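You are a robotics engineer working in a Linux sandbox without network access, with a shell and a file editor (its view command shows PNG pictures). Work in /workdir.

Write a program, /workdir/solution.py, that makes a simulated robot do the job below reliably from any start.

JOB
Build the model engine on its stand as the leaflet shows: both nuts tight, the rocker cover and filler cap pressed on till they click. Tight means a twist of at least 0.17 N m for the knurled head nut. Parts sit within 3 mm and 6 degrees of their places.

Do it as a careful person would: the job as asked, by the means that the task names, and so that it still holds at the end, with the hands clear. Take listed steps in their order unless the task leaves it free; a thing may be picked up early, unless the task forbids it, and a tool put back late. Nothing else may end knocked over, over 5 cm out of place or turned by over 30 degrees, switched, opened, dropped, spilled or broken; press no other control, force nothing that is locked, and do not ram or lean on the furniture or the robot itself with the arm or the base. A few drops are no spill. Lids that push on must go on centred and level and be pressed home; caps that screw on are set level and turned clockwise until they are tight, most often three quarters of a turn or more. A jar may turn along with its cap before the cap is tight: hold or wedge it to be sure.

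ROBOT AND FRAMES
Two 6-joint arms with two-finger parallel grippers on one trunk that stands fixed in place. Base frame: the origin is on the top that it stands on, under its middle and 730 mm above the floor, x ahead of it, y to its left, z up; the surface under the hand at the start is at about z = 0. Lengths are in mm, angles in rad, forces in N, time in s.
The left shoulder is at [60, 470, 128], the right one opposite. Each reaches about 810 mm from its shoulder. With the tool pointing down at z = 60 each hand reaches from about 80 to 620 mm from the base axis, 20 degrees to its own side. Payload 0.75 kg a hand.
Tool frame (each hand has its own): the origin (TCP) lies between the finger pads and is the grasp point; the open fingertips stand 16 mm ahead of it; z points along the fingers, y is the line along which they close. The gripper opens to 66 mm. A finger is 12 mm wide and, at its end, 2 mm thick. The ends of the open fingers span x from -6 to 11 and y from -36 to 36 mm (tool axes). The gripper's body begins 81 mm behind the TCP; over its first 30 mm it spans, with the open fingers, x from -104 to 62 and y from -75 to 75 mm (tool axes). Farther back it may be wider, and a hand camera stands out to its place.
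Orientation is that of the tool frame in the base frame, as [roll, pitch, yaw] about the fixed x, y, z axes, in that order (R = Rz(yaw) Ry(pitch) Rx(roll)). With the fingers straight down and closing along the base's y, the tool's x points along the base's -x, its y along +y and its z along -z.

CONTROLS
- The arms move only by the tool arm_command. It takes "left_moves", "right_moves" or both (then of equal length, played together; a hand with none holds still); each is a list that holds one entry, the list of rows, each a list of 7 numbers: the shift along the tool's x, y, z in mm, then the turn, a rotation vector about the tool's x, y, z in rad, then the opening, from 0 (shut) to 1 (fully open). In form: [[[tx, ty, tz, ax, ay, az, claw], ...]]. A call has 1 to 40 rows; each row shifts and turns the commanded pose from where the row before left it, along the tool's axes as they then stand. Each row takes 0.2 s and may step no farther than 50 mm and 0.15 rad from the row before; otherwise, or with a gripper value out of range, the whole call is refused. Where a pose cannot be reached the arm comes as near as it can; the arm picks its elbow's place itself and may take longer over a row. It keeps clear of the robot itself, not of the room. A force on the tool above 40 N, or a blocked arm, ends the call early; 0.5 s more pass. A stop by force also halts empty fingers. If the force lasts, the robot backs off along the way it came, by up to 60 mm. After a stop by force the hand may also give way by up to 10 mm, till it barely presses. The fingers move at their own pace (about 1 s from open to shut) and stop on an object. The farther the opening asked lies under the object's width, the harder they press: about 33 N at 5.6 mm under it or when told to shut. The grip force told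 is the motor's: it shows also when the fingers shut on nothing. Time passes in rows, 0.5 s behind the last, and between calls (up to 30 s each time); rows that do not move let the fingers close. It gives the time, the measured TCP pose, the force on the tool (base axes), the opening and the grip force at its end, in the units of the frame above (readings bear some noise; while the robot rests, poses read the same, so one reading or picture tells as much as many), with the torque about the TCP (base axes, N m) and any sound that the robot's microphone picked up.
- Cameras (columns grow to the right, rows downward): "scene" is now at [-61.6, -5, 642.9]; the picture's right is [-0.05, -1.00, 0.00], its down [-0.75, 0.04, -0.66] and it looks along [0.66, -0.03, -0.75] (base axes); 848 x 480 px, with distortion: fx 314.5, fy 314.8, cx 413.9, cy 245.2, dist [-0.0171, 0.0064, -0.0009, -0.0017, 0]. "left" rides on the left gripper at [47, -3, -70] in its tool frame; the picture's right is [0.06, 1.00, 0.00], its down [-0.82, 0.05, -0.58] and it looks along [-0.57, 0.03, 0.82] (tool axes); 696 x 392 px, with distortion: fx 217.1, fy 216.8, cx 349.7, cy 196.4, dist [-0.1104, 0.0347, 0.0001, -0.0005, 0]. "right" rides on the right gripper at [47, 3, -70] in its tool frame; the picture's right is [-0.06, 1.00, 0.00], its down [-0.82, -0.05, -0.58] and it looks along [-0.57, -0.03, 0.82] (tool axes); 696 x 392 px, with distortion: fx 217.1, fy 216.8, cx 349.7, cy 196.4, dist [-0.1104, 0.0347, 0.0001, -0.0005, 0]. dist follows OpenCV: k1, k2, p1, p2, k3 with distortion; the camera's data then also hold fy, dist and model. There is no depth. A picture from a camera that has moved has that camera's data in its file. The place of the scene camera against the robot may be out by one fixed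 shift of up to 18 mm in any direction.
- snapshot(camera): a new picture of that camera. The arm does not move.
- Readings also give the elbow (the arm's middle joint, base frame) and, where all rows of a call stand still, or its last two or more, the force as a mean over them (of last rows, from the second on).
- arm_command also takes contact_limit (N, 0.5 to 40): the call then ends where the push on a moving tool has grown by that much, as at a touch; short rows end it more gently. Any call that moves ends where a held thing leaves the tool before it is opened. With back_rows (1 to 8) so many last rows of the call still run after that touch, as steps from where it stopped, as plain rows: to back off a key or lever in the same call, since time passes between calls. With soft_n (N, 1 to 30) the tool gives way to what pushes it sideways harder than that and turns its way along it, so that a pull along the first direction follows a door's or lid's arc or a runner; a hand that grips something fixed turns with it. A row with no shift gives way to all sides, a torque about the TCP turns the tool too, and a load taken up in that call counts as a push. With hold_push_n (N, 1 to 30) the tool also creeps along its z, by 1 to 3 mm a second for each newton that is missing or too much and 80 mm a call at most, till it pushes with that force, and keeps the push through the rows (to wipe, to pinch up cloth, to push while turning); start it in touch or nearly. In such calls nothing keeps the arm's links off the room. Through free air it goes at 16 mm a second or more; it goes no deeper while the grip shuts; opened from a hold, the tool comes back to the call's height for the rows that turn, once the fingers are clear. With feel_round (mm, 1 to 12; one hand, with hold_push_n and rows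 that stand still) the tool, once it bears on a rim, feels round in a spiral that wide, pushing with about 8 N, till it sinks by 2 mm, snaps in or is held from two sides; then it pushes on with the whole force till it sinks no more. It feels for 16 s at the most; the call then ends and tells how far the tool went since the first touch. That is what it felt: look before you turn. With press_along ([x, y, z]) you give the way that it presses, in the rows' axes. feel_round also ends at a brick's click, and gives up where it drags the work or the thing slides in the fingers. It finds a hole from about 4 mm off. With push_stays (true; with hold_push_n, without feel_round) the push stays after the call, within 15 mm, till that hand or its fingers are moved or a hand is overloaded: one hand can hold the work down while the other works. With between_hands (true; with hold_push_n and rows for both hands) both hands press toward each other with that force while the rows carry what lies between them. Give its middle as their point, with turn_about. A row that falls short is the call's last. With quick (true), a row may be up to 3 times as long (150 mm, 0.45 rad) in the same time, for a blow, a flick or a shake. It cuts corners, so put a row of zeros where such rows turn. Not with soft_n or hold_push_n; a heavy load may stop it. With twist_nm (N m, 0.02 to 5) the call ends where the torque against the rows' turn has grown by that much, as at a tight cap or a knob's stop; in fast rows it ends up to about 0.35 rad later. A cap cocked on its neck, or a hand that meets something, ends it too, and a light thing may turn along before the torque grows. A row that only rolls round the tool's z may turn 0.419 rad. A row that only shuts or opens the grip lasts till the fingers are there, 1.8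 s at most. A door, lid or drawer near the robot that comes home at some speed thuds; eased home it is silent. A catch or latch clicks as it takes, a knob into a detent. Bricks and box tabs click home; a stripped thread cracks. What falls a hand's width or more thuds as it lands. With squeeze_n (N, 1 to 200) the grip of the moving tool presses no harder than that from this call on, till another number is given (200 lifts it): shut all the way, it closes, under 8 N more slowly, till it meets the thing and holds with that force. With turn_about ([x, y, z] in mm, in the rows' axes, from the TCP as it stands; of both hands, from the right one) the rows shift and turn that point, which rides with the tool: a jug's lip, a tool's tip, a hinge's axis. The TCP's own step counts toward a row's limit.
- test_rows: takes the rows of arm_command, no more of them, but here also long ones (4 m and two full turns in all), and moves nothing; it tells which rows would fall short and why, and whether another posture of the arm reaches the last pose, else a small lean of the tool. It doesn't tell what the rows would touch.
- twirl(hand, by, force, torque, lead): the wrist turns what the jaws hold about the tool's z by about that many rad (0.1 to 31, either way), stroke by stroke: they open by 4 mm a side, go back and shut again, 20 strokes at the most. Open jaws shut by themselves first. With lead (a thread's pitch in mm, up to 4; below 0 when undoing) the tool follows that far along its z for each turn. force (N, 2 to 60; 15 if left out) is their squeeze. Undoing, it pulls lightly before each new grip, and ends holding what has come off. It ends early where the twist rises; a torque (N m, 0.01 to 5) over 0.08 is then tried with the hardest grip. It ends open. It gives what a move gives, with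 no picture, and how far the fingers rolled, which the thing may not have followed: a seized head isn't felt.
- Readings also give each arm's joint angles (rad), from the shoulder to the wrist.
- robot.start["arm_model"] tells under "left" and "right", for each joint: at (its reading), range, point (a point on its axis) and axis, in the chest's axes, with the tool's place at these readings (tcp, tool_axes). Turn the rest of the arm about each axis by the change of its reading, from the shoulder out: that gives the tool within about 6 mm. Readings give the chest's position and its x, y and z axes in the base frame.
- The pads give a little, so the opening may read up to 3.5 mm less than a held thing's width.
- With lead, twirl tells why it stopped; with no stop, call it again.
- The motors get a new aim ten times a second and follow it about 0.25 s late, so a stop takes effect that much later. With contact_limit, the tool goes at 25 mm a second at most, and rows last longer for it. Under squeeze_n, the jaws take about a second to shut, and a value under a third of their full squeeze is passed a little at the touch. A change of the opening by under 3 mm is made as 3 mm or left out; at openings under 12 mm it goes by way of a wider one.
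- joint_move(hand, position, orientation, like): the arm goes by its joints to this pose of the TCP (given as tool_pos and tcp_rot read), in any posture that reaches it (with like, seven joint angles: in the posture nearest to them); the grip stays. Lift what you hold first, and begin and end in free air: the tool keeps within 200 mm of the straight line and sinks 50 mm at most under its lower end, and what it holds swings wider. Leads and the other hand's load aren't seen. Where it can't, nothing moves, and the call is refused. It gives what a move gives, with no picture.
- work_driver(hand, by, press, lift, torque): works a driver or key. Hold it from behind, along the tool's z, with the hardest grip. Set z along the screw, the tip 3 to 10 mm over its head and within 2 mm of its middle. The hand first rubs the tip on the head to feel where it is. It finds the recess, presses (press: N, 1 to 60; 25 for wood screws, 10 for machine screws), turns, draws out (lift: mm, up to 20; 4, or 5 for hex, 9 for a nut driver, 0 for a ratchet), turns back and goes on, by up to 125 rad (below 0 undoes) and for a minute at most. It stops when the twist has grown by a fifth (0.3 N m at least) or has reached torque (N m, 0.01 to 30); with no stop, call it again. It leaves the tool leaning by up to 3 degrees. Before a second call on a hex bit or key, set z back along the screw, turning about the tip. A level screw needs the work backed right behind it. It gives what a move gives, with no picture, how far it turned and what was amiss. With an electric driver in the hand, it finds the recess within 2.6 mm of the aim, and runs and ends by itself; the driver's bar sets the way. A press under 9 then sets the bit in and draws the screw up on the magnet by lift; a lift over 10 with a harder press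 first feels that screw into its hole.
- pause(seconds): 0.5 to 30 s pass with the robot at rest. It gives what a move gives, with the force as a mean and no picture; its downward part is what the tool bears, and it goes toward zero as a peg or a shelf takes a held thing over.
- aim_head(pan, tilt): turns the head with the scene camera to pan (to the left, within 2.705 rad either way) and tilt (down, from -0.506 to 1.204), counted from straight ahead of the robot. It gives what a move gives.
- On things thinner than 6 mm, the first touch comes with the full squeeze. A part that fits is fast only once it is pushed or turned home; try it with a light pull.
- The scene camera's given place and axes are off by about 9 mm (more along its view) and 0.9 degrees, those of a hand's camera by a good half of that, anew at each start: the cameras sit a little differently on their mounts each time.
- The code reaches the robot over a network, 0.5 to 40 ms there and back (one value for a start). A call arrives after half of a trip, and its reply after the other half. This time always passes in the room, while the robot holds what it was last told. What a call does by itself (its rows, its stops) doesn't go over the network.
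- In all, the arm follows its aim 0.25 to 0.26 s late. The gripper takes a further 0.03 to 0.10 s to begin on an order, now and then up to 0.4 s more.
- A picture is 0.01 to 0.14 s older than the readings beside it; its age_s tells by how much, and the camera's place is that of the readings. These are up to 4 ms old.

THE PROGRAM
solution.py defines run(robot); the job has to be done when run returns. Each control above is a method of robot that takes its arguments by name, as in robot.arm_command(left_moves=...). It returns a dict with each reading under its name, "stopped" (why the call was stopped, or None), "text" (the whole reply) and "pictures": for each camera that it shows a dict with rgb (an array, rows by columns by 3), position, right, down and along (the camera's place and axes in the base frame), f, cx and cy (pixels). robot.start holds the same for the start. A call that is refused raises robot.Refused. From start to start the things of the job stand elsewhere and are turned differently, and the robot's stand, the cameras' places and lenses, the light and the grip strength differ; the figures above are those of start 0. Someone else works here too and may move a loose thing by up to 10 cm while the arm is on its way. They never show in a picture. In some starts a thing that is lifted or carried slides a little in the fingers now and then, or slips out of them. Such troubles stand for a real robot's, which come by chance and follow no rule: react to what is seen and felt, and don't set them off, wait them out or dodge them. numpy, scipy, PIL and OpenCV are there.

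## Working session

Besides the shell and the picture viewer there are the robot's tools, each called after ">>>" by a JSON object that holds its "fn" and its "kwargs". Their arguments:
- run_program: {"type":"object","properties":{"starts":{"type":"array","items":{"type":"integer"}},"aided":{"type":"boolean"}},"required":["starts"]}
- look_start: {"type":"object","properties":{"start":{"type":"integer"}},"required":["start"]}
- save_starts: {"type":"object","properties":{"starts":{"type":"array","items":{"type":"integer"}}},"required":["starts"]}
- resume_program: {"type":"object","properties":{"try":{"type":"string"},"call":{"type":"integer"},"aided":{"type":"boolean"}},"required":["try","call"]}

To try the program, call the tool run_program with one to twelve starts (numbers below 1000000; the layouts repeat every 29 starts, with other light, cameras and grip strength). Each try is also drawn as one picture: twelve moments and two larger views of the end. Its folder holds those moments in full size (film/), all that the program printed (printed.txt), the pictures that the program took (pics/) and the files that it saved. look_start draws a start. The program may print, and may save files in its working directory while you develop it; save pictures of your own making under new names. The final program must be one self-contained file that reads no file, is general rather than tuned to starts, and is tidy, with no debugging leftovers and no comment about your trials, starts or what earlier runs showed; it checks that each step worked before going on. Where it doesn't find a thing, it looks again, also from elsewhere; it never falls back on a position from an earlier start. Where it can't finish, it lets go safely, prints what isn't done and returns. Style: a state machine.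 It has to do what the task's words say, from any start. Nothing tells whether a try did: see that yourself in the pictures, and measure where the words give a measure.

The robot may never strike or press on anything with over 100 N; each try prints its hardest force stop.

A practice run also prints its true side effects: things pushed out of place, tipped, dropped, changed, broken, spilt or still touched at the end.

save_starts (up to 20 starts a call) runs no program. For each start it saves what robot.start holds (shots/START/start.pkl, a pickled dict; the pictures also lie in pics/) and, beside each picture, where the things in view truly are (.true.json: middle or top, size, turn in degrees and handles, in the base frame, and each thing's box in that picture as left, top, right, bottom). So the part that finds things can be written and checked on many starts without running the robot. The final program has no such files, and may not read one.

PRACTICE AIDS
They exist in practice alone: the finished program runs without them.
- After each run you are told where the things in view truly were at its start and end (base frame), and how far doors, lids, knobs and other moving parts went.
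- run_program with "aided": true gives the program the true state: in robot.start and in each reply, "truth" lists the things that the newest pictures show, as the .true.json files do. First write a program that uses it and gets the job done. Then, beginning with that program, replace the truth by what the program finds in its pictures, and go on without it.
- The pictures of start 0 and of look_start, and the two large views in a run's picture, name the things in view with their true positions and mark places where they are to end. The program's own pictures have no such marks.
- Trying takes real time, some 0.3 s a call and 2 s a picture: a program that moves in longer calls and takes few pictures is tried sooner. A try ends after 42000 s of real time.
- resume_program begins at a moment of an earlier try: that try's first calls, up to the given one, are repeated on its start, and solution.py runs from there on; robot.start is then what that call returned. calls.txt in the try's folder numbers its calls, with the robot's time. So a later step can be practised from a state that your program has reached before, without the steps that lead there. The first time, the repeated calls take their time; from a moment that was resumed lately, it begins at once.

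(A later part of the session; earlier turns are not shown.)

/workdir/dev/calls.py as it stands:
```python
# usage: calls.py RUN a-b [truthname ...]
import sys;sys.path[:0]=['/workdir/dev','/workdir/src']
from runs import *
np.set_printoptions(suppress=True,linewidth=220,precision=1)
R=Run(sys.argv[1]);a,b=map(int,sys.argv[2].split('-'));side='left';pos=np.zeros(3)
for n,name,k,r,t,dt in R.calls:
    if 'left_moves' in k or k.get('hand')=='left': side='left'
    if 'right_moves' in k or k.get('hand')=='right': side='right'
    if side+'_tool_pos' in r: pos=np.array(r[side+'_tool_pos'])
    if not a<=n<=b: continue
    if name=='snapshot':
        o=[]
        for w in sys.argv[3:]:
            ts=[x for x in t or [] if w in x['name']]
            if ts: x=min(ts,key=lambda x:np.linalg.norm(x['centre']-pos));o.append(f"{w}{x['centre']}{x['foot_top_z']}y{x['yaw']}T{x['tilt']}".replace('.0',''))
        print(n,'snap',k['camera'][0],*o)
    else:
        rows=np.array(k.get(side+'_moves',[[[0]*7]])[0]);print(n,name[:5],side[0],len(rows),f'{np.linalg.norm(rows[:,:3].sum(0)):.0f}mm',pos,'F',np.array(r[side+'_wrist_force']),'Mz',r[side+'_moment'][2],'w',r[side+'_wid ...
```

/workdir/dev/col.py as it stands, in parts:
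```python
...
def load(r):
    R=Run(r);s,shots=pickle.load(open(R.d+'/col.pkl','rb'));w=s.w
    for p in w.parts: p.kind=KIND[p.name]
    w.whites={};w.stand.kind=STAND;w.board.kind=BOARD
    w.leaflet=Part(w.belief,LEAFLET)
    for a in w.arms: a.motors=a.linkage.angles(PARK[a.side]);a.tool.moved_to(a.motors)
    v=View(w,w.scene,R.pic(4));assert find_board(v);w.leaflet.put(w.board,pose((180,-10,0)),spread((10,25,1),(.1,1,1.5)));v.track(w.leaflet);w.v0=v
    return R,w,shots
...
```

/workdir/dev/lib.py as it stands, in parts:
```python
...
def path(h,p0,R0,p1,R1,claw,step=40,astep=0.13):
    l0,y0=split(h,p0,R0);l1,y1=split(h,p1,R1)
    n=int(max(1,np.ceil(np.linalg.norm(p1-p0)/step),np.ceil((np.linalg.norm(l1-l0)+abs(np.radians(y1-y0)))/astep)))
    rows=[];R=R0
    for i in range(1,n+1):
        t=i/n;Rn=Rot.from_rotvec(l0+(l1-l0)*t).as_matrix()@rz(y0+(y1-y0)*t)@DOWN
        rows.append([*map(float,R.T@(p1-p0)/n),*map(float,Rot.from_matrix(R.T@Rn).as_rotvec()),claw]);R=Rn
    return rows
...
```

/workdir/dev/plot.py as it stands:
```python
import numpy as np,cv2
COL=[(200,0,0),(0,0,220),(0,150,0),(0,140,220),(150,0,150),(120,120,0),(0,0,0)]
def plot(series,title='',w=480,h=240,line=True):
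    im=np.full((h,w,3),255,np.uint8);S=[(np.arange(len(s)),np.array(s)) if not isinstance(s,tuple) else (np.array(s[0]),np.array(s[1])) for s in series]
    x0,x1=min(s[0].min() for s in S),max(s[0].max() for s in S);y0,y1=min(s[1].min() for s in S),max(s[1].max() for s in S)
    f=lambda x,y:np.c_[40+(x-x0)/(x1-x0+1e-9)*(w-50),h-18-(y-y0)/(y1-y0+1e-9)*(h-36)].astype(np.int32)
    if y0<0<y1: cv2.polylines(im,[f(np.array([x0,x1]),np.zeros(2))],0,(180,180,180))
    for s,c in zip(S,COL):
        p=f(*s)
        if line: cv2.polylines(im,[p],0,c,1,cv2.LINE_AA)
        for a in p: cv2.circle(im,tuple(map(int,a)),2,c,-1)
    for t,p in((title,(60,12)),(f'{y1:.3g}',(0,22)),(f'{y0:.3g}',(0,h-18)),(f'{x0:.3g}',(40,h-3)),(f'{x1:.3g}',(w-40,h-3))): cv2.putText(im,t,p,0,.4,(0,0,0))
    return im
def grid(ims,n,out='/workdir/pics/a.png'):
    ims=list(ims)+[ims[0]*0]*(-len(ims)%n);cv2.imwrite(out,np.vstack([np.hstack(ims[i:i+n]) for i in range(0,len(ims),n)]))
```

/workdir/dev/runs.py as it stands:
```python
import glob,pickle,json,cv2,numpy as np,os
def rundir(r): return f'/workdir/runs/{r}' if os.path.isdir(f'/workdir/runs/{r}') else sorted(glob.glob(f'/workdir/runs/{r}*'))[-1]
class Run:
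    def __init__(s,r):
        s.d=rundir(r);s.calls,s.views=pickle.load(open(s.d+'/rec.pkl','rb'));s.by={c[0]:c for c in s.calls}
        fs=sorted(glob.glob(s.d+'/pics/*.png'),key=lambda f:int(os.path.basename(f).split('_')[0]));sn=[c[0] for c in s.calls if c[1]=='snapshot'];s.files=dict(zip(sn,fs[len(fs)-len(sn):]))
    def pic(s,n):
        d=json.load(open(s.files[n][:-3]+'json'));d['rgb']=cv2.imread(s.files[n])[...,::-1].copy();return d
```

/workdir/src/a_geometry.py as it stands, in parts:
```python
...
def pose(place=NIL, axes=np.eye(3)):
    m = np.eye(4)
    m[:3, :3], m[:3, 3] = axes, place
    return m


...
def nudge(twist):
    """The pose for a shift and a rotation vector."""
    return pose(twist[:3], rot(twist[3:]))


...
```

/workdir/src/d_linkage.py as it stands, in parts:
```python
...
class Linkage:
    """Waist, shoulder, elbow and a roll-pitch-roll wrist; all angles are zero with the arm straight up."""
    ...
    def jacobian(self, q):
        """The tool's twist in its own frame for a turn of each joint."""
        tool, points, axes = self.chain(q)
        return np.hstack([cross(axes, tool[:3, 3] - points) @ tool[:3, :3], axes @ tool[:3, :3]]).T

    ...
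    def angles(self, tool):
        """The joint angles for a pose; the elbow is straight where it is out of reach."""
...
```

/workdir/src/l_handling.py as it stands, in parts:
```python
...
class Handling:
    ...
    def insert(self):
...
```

```bash
cd /workdir && cat runs/018_*/log.txt
```

```text
far [352.9 -39.8 198.3] [ 3.  15.   7.   3.   1.5  4.5]
now        std [1.09 0.67 0.96] mean [0.5 0.5 0.6] q std [1.5 3.1 7.5 2.6 6.3 2. ] q mean [ 0.5 -0.1 -2.2  2.5  2.6 -1.5]
long       std [0.93 0.6  0.36] mean [-0.   0.3  0.5] q std [1.7 2.7 4.6 3.6 3.6 1.9] q mean [-0.4  0.4 -3.   1.9  3.5 -0.8]
nolead     std [0.89 0.52 1.56] mean [ 0.5 -0.2 -5.3] q std [1.6 2.5 5.4 0.4 3.3 0.6] q mean [ 0.6  7.5  3.  -0.6 -1.7 -2.6]
step       std [0.97 0.46 0.3 ] mean [-0.   1.6 -1.4] q std [1.8 2.6 5.3 2.5 3.2 2. ] q mean [ 0.8 -7.1 16.5  1.8 -7.8  2.4]
joint      std [0.49 0.64 1.06] mean [2.4 2.9 9.5] q std [1.5 1.9 4.7 2.3 3.1 1.8] q mean [  6.9 -19.3   6.3  -2.4  -5.3  11. ]
jointslow  std [0.54 0.35 0.76] mean [1.5 3.5 9.7] q std [1.3 4.7 7.1 2.3 5.2 1.3] q mean [  5.3 -24.9  15.1   0.2  -9.    9.1]
jointstep  std [0.38 0.44 1.53] mean [1.1 4.  9.4] q std [1.  4.  5.3 2.3 4.2 2. ] q mean [  5.9 -29.7  24.8  -2.  -14.2   9.7]
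dither     std [1.36 0.85 1.75] mean [-1.5  2.7  0.4] q std [2.3 2.9 4.8 1.3 5.4 2. ] q mean [  0.1 -19.5  33.2   0.3 -15.6   3. ]
dither2    std [1.26 0.8  0.94] mean [-2.9  2.8 -1.3] q std [1.8 2.4 4.2 3.  5.  1.6] q mean [ -2.2 -18.7  36.1   1.8 -13.9   2.9]
mid [300.  40. 200.] [ 3.   13.85  7.    3.    1.5   4.5 ]
now        std [0.66 0.39 0.72] mean [ 0.6 -0.1  0.5] q std [1.7 0.7 2.9 2.4 2.3 2.2] q mean [ 0.6  3.3 -7.   1.   5.   1. ]
long       std [0.85 0.6  0.49] mean [ 0.6 -0.4 -0.4] q std [1.6 2.1 4.7 3.3 4.6 1.4] q mean [ 0.3  4.7 -6.4  0.9  3.5  1.3]
nolead     std [0.56 0.48 1.89] mean [-0.6 -2.  -1. ] q std [1.4 3.2 3.6 0.5 2.1 1.3] q mean [-3.   6.1 -6.6 -0.3  0.2 -1.6]
step       std [0.98 0.72 0.44] mean [ 0.5 -0.1 -0.8] q std [1.8 2.  2.8 3.6 2.5 1.8] q mean [ 0.3  2.7 -1.8  1.2  0.8  0.9]
joint      std [0.31 0.36 0.5 ] mean [2.4 1.2 7.2] q std [1.  3.4 5.4 1.4 4.1 0.7] q mean [  3.2 -12.8  -3.1   5.2  -3.1   3.7]
jointslow  std [0.57 0.31 0.67] mean [1.6 1.2 6.7] q std [1.6 2.2 4.2 1.5 3.9 2.1] q mean [  2.2 -15.7   3.4   4.4  -7.3   2.4]
jointstep  std [0.28 0.43 0.86] mean [1.3 1.4 7.1] q std [0.7 2.4 5.2 1.5 3.2 0.5] q mean [  2.  -15.7   2.2   4.5  -4.9   2.2]
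dither     std [0.63 0.84 1.26] mean [-1.3  0.3 -1.1] q std [2.  3.4 3.  1.9 1.8 2.2] q mean [-3.  -5.4 12.6  2.1 -7.9 -0.5]
dither2    std [0.88 0.78 0.92] mean [-0.7  1.7 -1.6] q std [2.  2.1 3.5 1.7 2.3 2.6] q mean [-1.1 -7.8 18.4  3.7 -8.9 -0.3]
END 166 349.1 205 3
far [353.  -39.8 198.6] [ 3.  15.   7.   3.   1.5  4.5]
now        std [0.71 0.38 0.65] mean [ 0.1  0.4 -0.1] q std [1.1 2.6 6.2 3.2 4.1 2.3] q mean [ 0.1  1.3 -2.8  1.6  4.1 -1.3]
long       std [0.36 0.48 0.39] mean [0.1 0.6 0.1] q std [1.2 2.9 5.4 2.9 3.9 1.7] q mean [ 0.3  1.2 -3.4  1.4  5.3 -0.9]
nolead     std [0.84 0.67 1.45] mean [-0.  -0.  -6.4] q std [1.4 3.9 6.  0.7 2.7 1.2] q mean [-0.6  8.3  4.3  1.4 -0.5 -0.8]
step       std [0.82 0.63 0.3 ] mean [-1.3  1.4 -1.6] q std [1.5 3.8 6.8 2.5 5.2 2.4] q mean [-0.7 -6.2 15.   0.9 -3.5  1.2]
joint      std [0.44 0.56 0.7 ] mean [1.3 3.1 8.4] q std [1.  4.6 8.7 1.4 7.3 3. ] q mean [  5.2 -22.8  15.5  -1.9  -9.4  10.4]
jointslow  std [0.81 0.54 1.34] mean [1.1 3.2 8.4] q std [1.7 3.4 5.9 2.  3.5 2.1] q mean [  5.1 -25.5  20.7  -2.2 -13.    8.3]
jointstep  std [0.81 0.89 1.17] mean [-0.4  3.2  8.6] q std [ 1.3  5.8 10.8  2.2  5.4  1.7] q mean [  3.6 -29.   26.   -3.8 -14.7   9.3]
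dither     std [0.9  0.93 2.6 ] mean [-2.2  2.2 -0.8] q std [1.2 4.4 6.7 1.3 4.  1.5] q mean [ -0.6 -17.   32.6  -1.8 -14.6   5.7]
dither2    std [0.91 0.77 1.76] mean [-3.6  2.3 -1.5] q std [2.  2.9 4.3 1.1 3.4 2.1] q mean [ -3.5 -17.7  34.9   1.  -12.9   2.3]
mid [300.  40. 200.] [ 3.   13.85  7.    3.    1.5   4.5 ]
now        std [0.27 0.37 0.98] mean [ 0.1 -0.1 -0.2] q std [0.8 1.7 4.8 3.2 4.  1. ] q mean [ 0.4  1.5 -1.9 -0.8  1.3  1.2]
long       std [0.57 0.72 0.75] mean [ 0.7  0.  -0.3] q std [0.8 3.8 6.5 3.7 5.4 1.8] q mean [ 1.3  2.5 -3.2 -0.2  2.   2.5]
nolead     std [0.55 0.56 1.89] mean [ 0.6 -1.3 -1.6] q std [1.5 2.3 4.  0.6 2.6 1.5] q mean [ 0.9  8.1 -8.1 -2.6  2.3  2.2]
step       std [0.77 0.39 1.2 ] mean [ 0.3 -0.  -0.6] q std [0.9 3.2 6.8 2.6 5.6 0.8] q mean [ 0.6  1.1  0.2 -0.1 -0.6  1.1]
joint      std [0.45 0.37 0.94] mean [2.  1.3 5.7] q std [1.1 3.4 4.4 1.  3.  1.5] q mean [  3.9 -13.1   2.5   2.3  -6.1   3.2]
jointslow  std [0.52 0.53 0.7 ] mean [0.9 1.  5.5] q std [0.8 4.7 7.4 0.9 5.6 2.5] q mean [  1.8 -15.6   7.5   1.9  -9.6   1.6]
jointstep  std [0.73 0.87 1.03] mean [1.  0.7 5.7] q std [ 1.1  5.  10.   1.8  4.9  1.1] q mean [  1.7 -12.5   1.6   1.7  -5.3   2.8]
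dither     std [0.51 0.73 2.19] mean [-1.  -0.  -1.8] q std [0.7 4.1 5.4 1.6 2.6 1.2] q mean [ -1.8  -5.5  15.   -0.1 -12.1  -0.5]
dither2    std [0.48 0.62 2.07] mean [-1.7  1.2 -3.3] q std [0.8 2.9 5.  1.  3.8 1.7] q mean [ -1.8  -8.6  25.3   0.2 -14.6  -1.4]
END 166 350.4 206 3
```

```bash
cd /workdir && cat > /tmp/t.py <<'EOF'
import sys;sys.path[:0]=['/workdir/dev','/workdir/src']
from runs import *
from m_job import *
from plot import *
ims=[]
for s in (26,13):
    R=Run(f'018_start{s}');st=pickle.load(open(f'shots/{s}/start.pkl','rb'));L=Linkage(st['arm_model']['left'],np.array(st['chest position']))
    C=None;E=[];Q=[];F=[]
    for n,name,k,r,t,dt in R.calls:
        if name=='joint_move' and k['hand']=='left': C=pose(k['position'],Rotation.from_euler('xyz',k['orientation']).as_matrix())
        if 'left_moves' in k:
            for row in k['left_moves'][0]: C=C@nudge(np.array(row[:6]))
            M=pose(r['left_tool_pos'],Rotation.from_euler('xyz',r['left_tcp_rot']).as_matrix());q=L.angles(M);E.append((M-C)[:3,3]);Q.append((q-L.angles(C))*1e3)
            F.append(L.jacobian(q).T@np.r_[M[:3,:3].T@r['left_wrist_force'],M[:3,:3].T@r['left_moment']*1e3]/Arm.STIFFNESS*1e3)
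    E,Q,F=map(np.array,(E,Q,F));ims+=[plot(list(E.T),'xyz'),plot(list(Q.T[:3]),'q-aim 0-2'),plot(list(F.T[:3]),'torque/K 0-2')]
grid(ims,3)
EOF
python3 /tmp/t.py
```

```text
(no output)
```

View /workdir/pics/a.png

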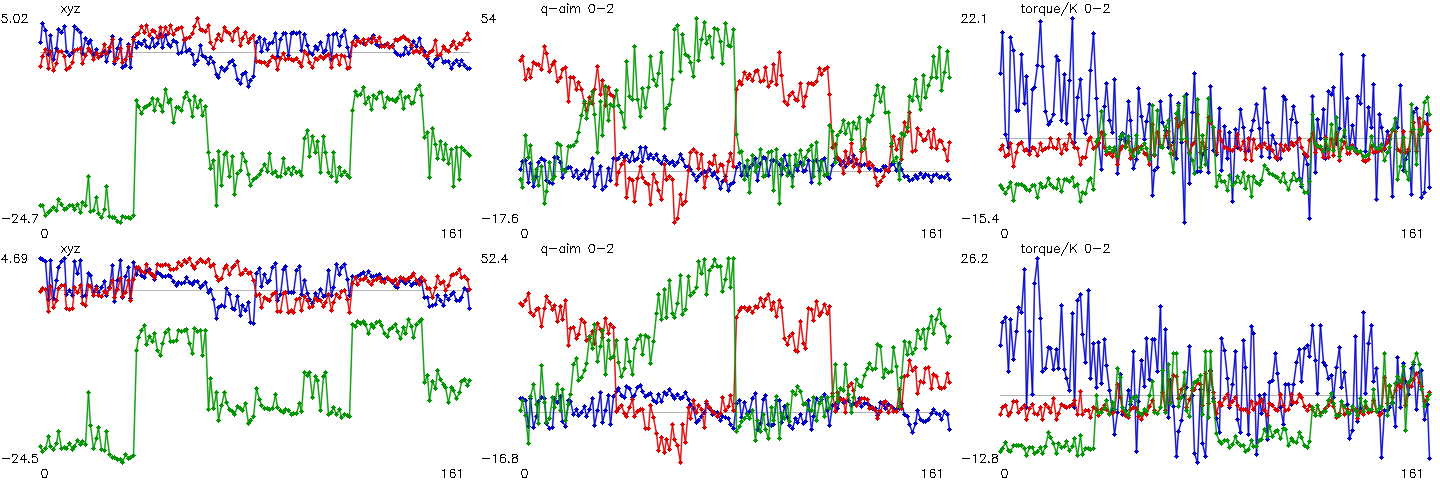

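```bash
cd /workdir && cut -c1-200 runs/014_start0/log.txt
```

```text
still 0.72s step rms [0. 0. 0.] q rms [0.  0.1 0.1 0.  0.1 0. ] lead end [ -2.3 -34.3 -14.9   0.3  -5.2  -6.6] 
    [0.  0.  0.  0.1 0.  0.  0.1 0.  0.  0.  0.  0.  0.  0. ]
tiny shift 0.72s step rms [0. 0. 0.] q rms [0.  0.1 0.1 0.  0.1 0. ] lead end [ -1.9 -33.7 -14.8   0.3  -5.8  -6.2] 
    [0.  0.  0.  0.  0.  0.  0.  0.  0.  0.  0.1 0.  0.1 0. ]
tiny turn 0.72s step rms [0.1 0.2 0.5] q rms [0.  0.3 1.2 0.1 0.3 0.2] lead end [ -0.1 -32.1 -12.2  -3.2  -2.3  -5.6] 
    [0.  0.  0.  0.1 0.  0.  0.  0.  0.  2.1 0.  0.  0.  0. ]
.3 shift 0.72s step rms [0. 0. 0.] q rms [0.1 0.1 0.2 0.  0.1 0.1] lead end [ -1.8 -32.7 -13.9   1.2  -2.4  -6.2] 
    [0.  0.  0.  0.  0.  0.  0.  0.  0.1 0.  0.  0.1 0.  0.1]
.3 there and back 0.92s step rms [0.1 0.1 0.1] q rms [0.3 0.4 0.6 0.9 0.9 0.7] lead end [ -0.9 -34.3 -11.8  -1.2  -5.1  -4.8] 
    [0.  0.4 0.4 0.  0.  0.  0.  0.  0.  0.  0.1 0.1 0.1 0.1]
tiny x8 2.12s step rms [0.1 0.  0. ] q rms [0.1 0.1 0.1 0.  0.1 0.1] lead end [ -0.7 -37.2 -11.9  -1.7  -8.6  -4.7] 
    [0.  0.  0.  0.  0.  0.  0.  0.  0.2 0.  0.1 0.  0.  0. ]
up10 and back 1.53s step rms [0.6 0.8 1.8] q rms [0.4 1.7 4.1 0.6 2.  0.6] lead end [  0.2 -25.9   0.   -2.1  -1.4  -1.2] 
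    [7.7 1.6 0.3 0.5 0.1 0.3 0.7 0.9 0.4 0.6 1.5 1.4 0.7 0.7]
diag and back 1.53s step rms [0.4 0.5 3.1] q rms [0.8 6.1 2.2 0.1 2.1 1.4] lead end [  4.  -10.7 -13.2  -4.   -6.9   6. ] 
    [11.9  0.4  0.5  0.3  0.6  1.   1.2  1.4  1.6  1.   1.2  0.6  0.8  0.3]
tiny limit 0.72s step rms [0. 0. 0.] q rms [0. 0. 0. 0. 0. 0.] lead end [ -3.4 -32.7 -18.2   2.6  -3.6  -6.1] 
    [0. 0. 0. 0. 0. 0. 0. 0. 0. 0. 0. 0. 0. 0.]
tiny quick 0.72s step rms [0. 0. 0.] q rms [0.1 0.3 0.5 0.3 0.6 0.1] lead end [ -0.8 -34.  -17.   -3.3  -3.5  -5.4] 
    [0.  0.1 0.  0.  0.  0.  0.  0.  0.  0.  0.  0.  0.  0. ]
joint 0.72s step rms [0. 0. 0.] q rms [0.  0.  0.1 0.  0.1 0. ] lead end [ -0.8 -34.6 -12.7   1.9  -4.5  -5.4] 
    [0.  0.  0.  0.  0.  0.  0.1 0.  0.  0.  0.  0.  0.  0. ]
joint away back 1.57s step rms [0.5 0.5 0.4] q rms [1.5 1.7 2.6 1.7 3.2 2.8] lead end [ -3.  -34.9 -17.1  -0.1  -6.8  -7.3] 
    [2.2 0.7 0.4 0.6 0.3 0.6 0.5 0.5 0.4 0.5 0.7 0.8 0.2 1. ]
pause 1.01s step rms [0. 0. 0.] q rms [0.  0.  0.1 0.  0.1 0. ] lead end [ -0.3 -35.5 -14.4  -1.6  -7.9  -3.3] 
    [0.  0.  0.  0.  0.  0.  0.  0.  0.  0.1 0.  0.  0.  0. ]
0 joint [ 0.   0.9 -0.9  4.1  0.3  3.7  3.   3.5  2.   1.8  3.5  3.7] others [1.6 0.5 0.8 1.5 2.4 0.9]
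0 rows [ 0.4  0.  -0.9  3.6  0.7  1.1  4.3  1.4  1.9  2.3  1.4  1.7] others [1.4 0.6 0.8 0.9 0.9 0.9]
1 joint [ 4.   1.8  1.4  0.9  2.7  0.   3.7  2.8  0.9  6.2  0.5 -0.8] others [0.5 1.9 1.3 1.3 2.6 1.6]
1 rows [ 1.7  3.2 -0.1  1.9  1.6  1.7  1.7  7.8  1.7  0.9  2.7  3.8] others [0.5 1.9 1.3 1.3 4.6 0.7]
2 joint [2.8 3.9 4.7 0.  3.3 0.  6.3 0.  4.5 0.  4.  4.2] others [0.5 0.7 2.1 0.6 0.6 0.5]
2 rows [ 9.   1.1  1.4 -0.1  2.6  0.2  3.2  0.3  1.7 -0.1  4.2  0.7] others [0.4 0.7 2.5 2.3 4.1 0.8]
3 joint [ 2.2 11.8 -0.   0.   0.   0.2  0.   0.   8.3  6.1  0.2  0. ] others [0.2 0.4 0.7 3.9 2.2 2. ]
3 rows [0.9 0.  0.  5.2 2.5 5.6 0.  0.  5.4 0.  0.1 1. ] others [0.4 0.6 0.9 2.2 2.8 1.4]
4 joint [ 3.2  0.2  0.   7.8  0.   0.   0.   0.3  9.8  0.   0.  -1.4] others [0.4 0.6 0.9 0.8 3.4 0.5]
4 rows [ 0.4  0.   0.  10.6  0.   0.3  0.   0.  11.2  0.   0.   0. ] others [0.2 0.4 1.2 0.3 4.1 0.2]
5 joint [ 0.9  1.6  9.6  0.   0.   0.   0.3  0.2 12.5  1.9  0.   0. ] others [0.3 0.4 0.6 0.9 3.1 4. ]
5 rows [-1.3 11.7 -0.5 -0.1  0.   0.   7.6  2.   0.   0.   0.  10.9] others [0.3 0.5 0.8 0.7 3.1 4.5]
END 406 354.5 199 3
```

```bash
cd /workdir && python3 dev/calls.py 017_start14 79-88 stand; python3 - <<'EOF'
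import cv2,sys
sys.path.insert(0,'dev')
from plot import grid
from runs import Run
ims=[]
for s in (2,6,7,20):
    R=Run(f'016_start{s}');im=R.pic(4)['rgb'][150:360,200:660,::-1].copy();cv2.putText(im,str(s),(4,16),0,.6,(0,255,255),2);ims.append(im)
for s in (5,3):
    im=cv2.imread(f'shots/{s}/pics/000_scene.png')[200:410,200:660].copy();cv2.putText(im,str(s),(4,16),0,.6,(0,255,255),2);ims.append(im)
grid(ims,3)
EOF
```

```text
79 arm_c r 5 23mm [399.7 -29.1  69.4] F [ 0.5 -0.3  1.8] Mz -0.04 w 66.0  
80 snap r stand[404, -19, 70][9, 130]y-99T0
81 arm_c r 3 8mm [400.2 -29.5  63.1] F [ 0.   1.8 -0.2] Mz -0.01 w 66.0  
82 arm_c r 2 11mm [400.8 -30.3  62.3] F [-2.9 -1.6  0.5] Mz 0.01 w 51.9  
83 snap r stand[404, -19, 70][9, 130]y-99T0
84 arm_c r 4 27mm [398.  -33.5  66.9] F [ -0.5  -0.4 -10.4] Mz 0.0 w 51.9  
85 snap r stand[401, -23, 74][11, 137]y-99T1
86 arm_c r 7 33mm [376.7 -14.6  79.4] F [1.2 1.4 1.1] Mz -0.01 w 0.0  stopped in row 7 (right hand): the held thing left
87 pause r 1 0mm [376.7 -14.6  79.4] F [ 1.1  2.  -0.6] Mz 0.01 w 0.0  
88 joint r 1 0mm [376.6 -13.9  81.5] F [-1.3 -2.7 -1.9] Mz -0.04 w 0.0  
```

View /workdir/pics/a.png

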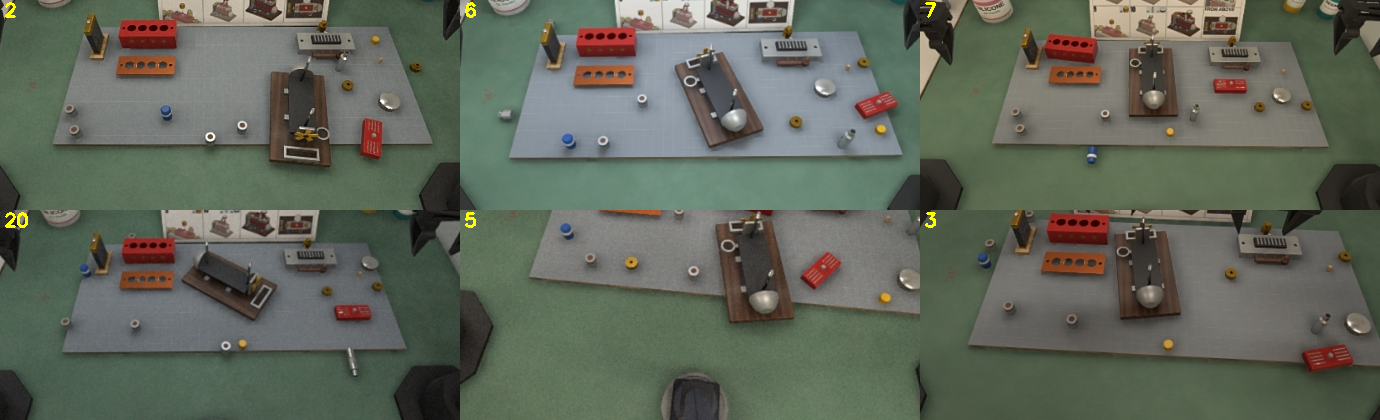

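```bash
cd /workdir && cat > /tmp/t.py <<'EOF'
import sys;sys.path[:0]=['/workdir/dev','/workdir/src']
from runs import *
from m_job import *
from plot import *
A=[];B=[]
for run,s in (('017_start26',26),('017_start14',14),('012_start0',0),('012_start13',13)):
  R=Run(run);st=pickle.load(open(f'shots/{s}/start.pkl','rb'))
  for side in('left','right'):
    L=Linkage(st['arm_model'][side],np.array(st['chest position']));C=None
    for n,name,k,r,t,dt in R.calls:
        if name=='joint_move' and k['hand']==side: C=pose(k['position'],Rotation.from_euler('xyz',k['orientation']).as_matrix())
        if side+'_moves' in k and C is not None:
            for row in k[side+'_moves'][0]: C=C@nudge(np.array(row[:6]))
            if r['stopped'] or 'hold_push_n' in k: C=None;continue
            M=pose(r[side+'_tool_pos'],Rotation.from_euler('xyz',r[side+'_tcp_rot']).as_matrix());q=L.angles(M);A.append((L.angles(C)-q)*1e3)
            B.append(L.jacobian(q).T@np.r_[M[:3,:3].T@r[side+'_wrist_force'],M[:3,:3].T@r[side+'_moment']*1e3]/-1e3)
A,B=np.array(A),np.array(B)
grid([plot([(np.clip(A[:,j],-60,60),B[:,j])],f'joint {j}',line=False) for j in range(6)],3)
EOF
python3 /tmp/t.py
```

```text
(no output)
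```

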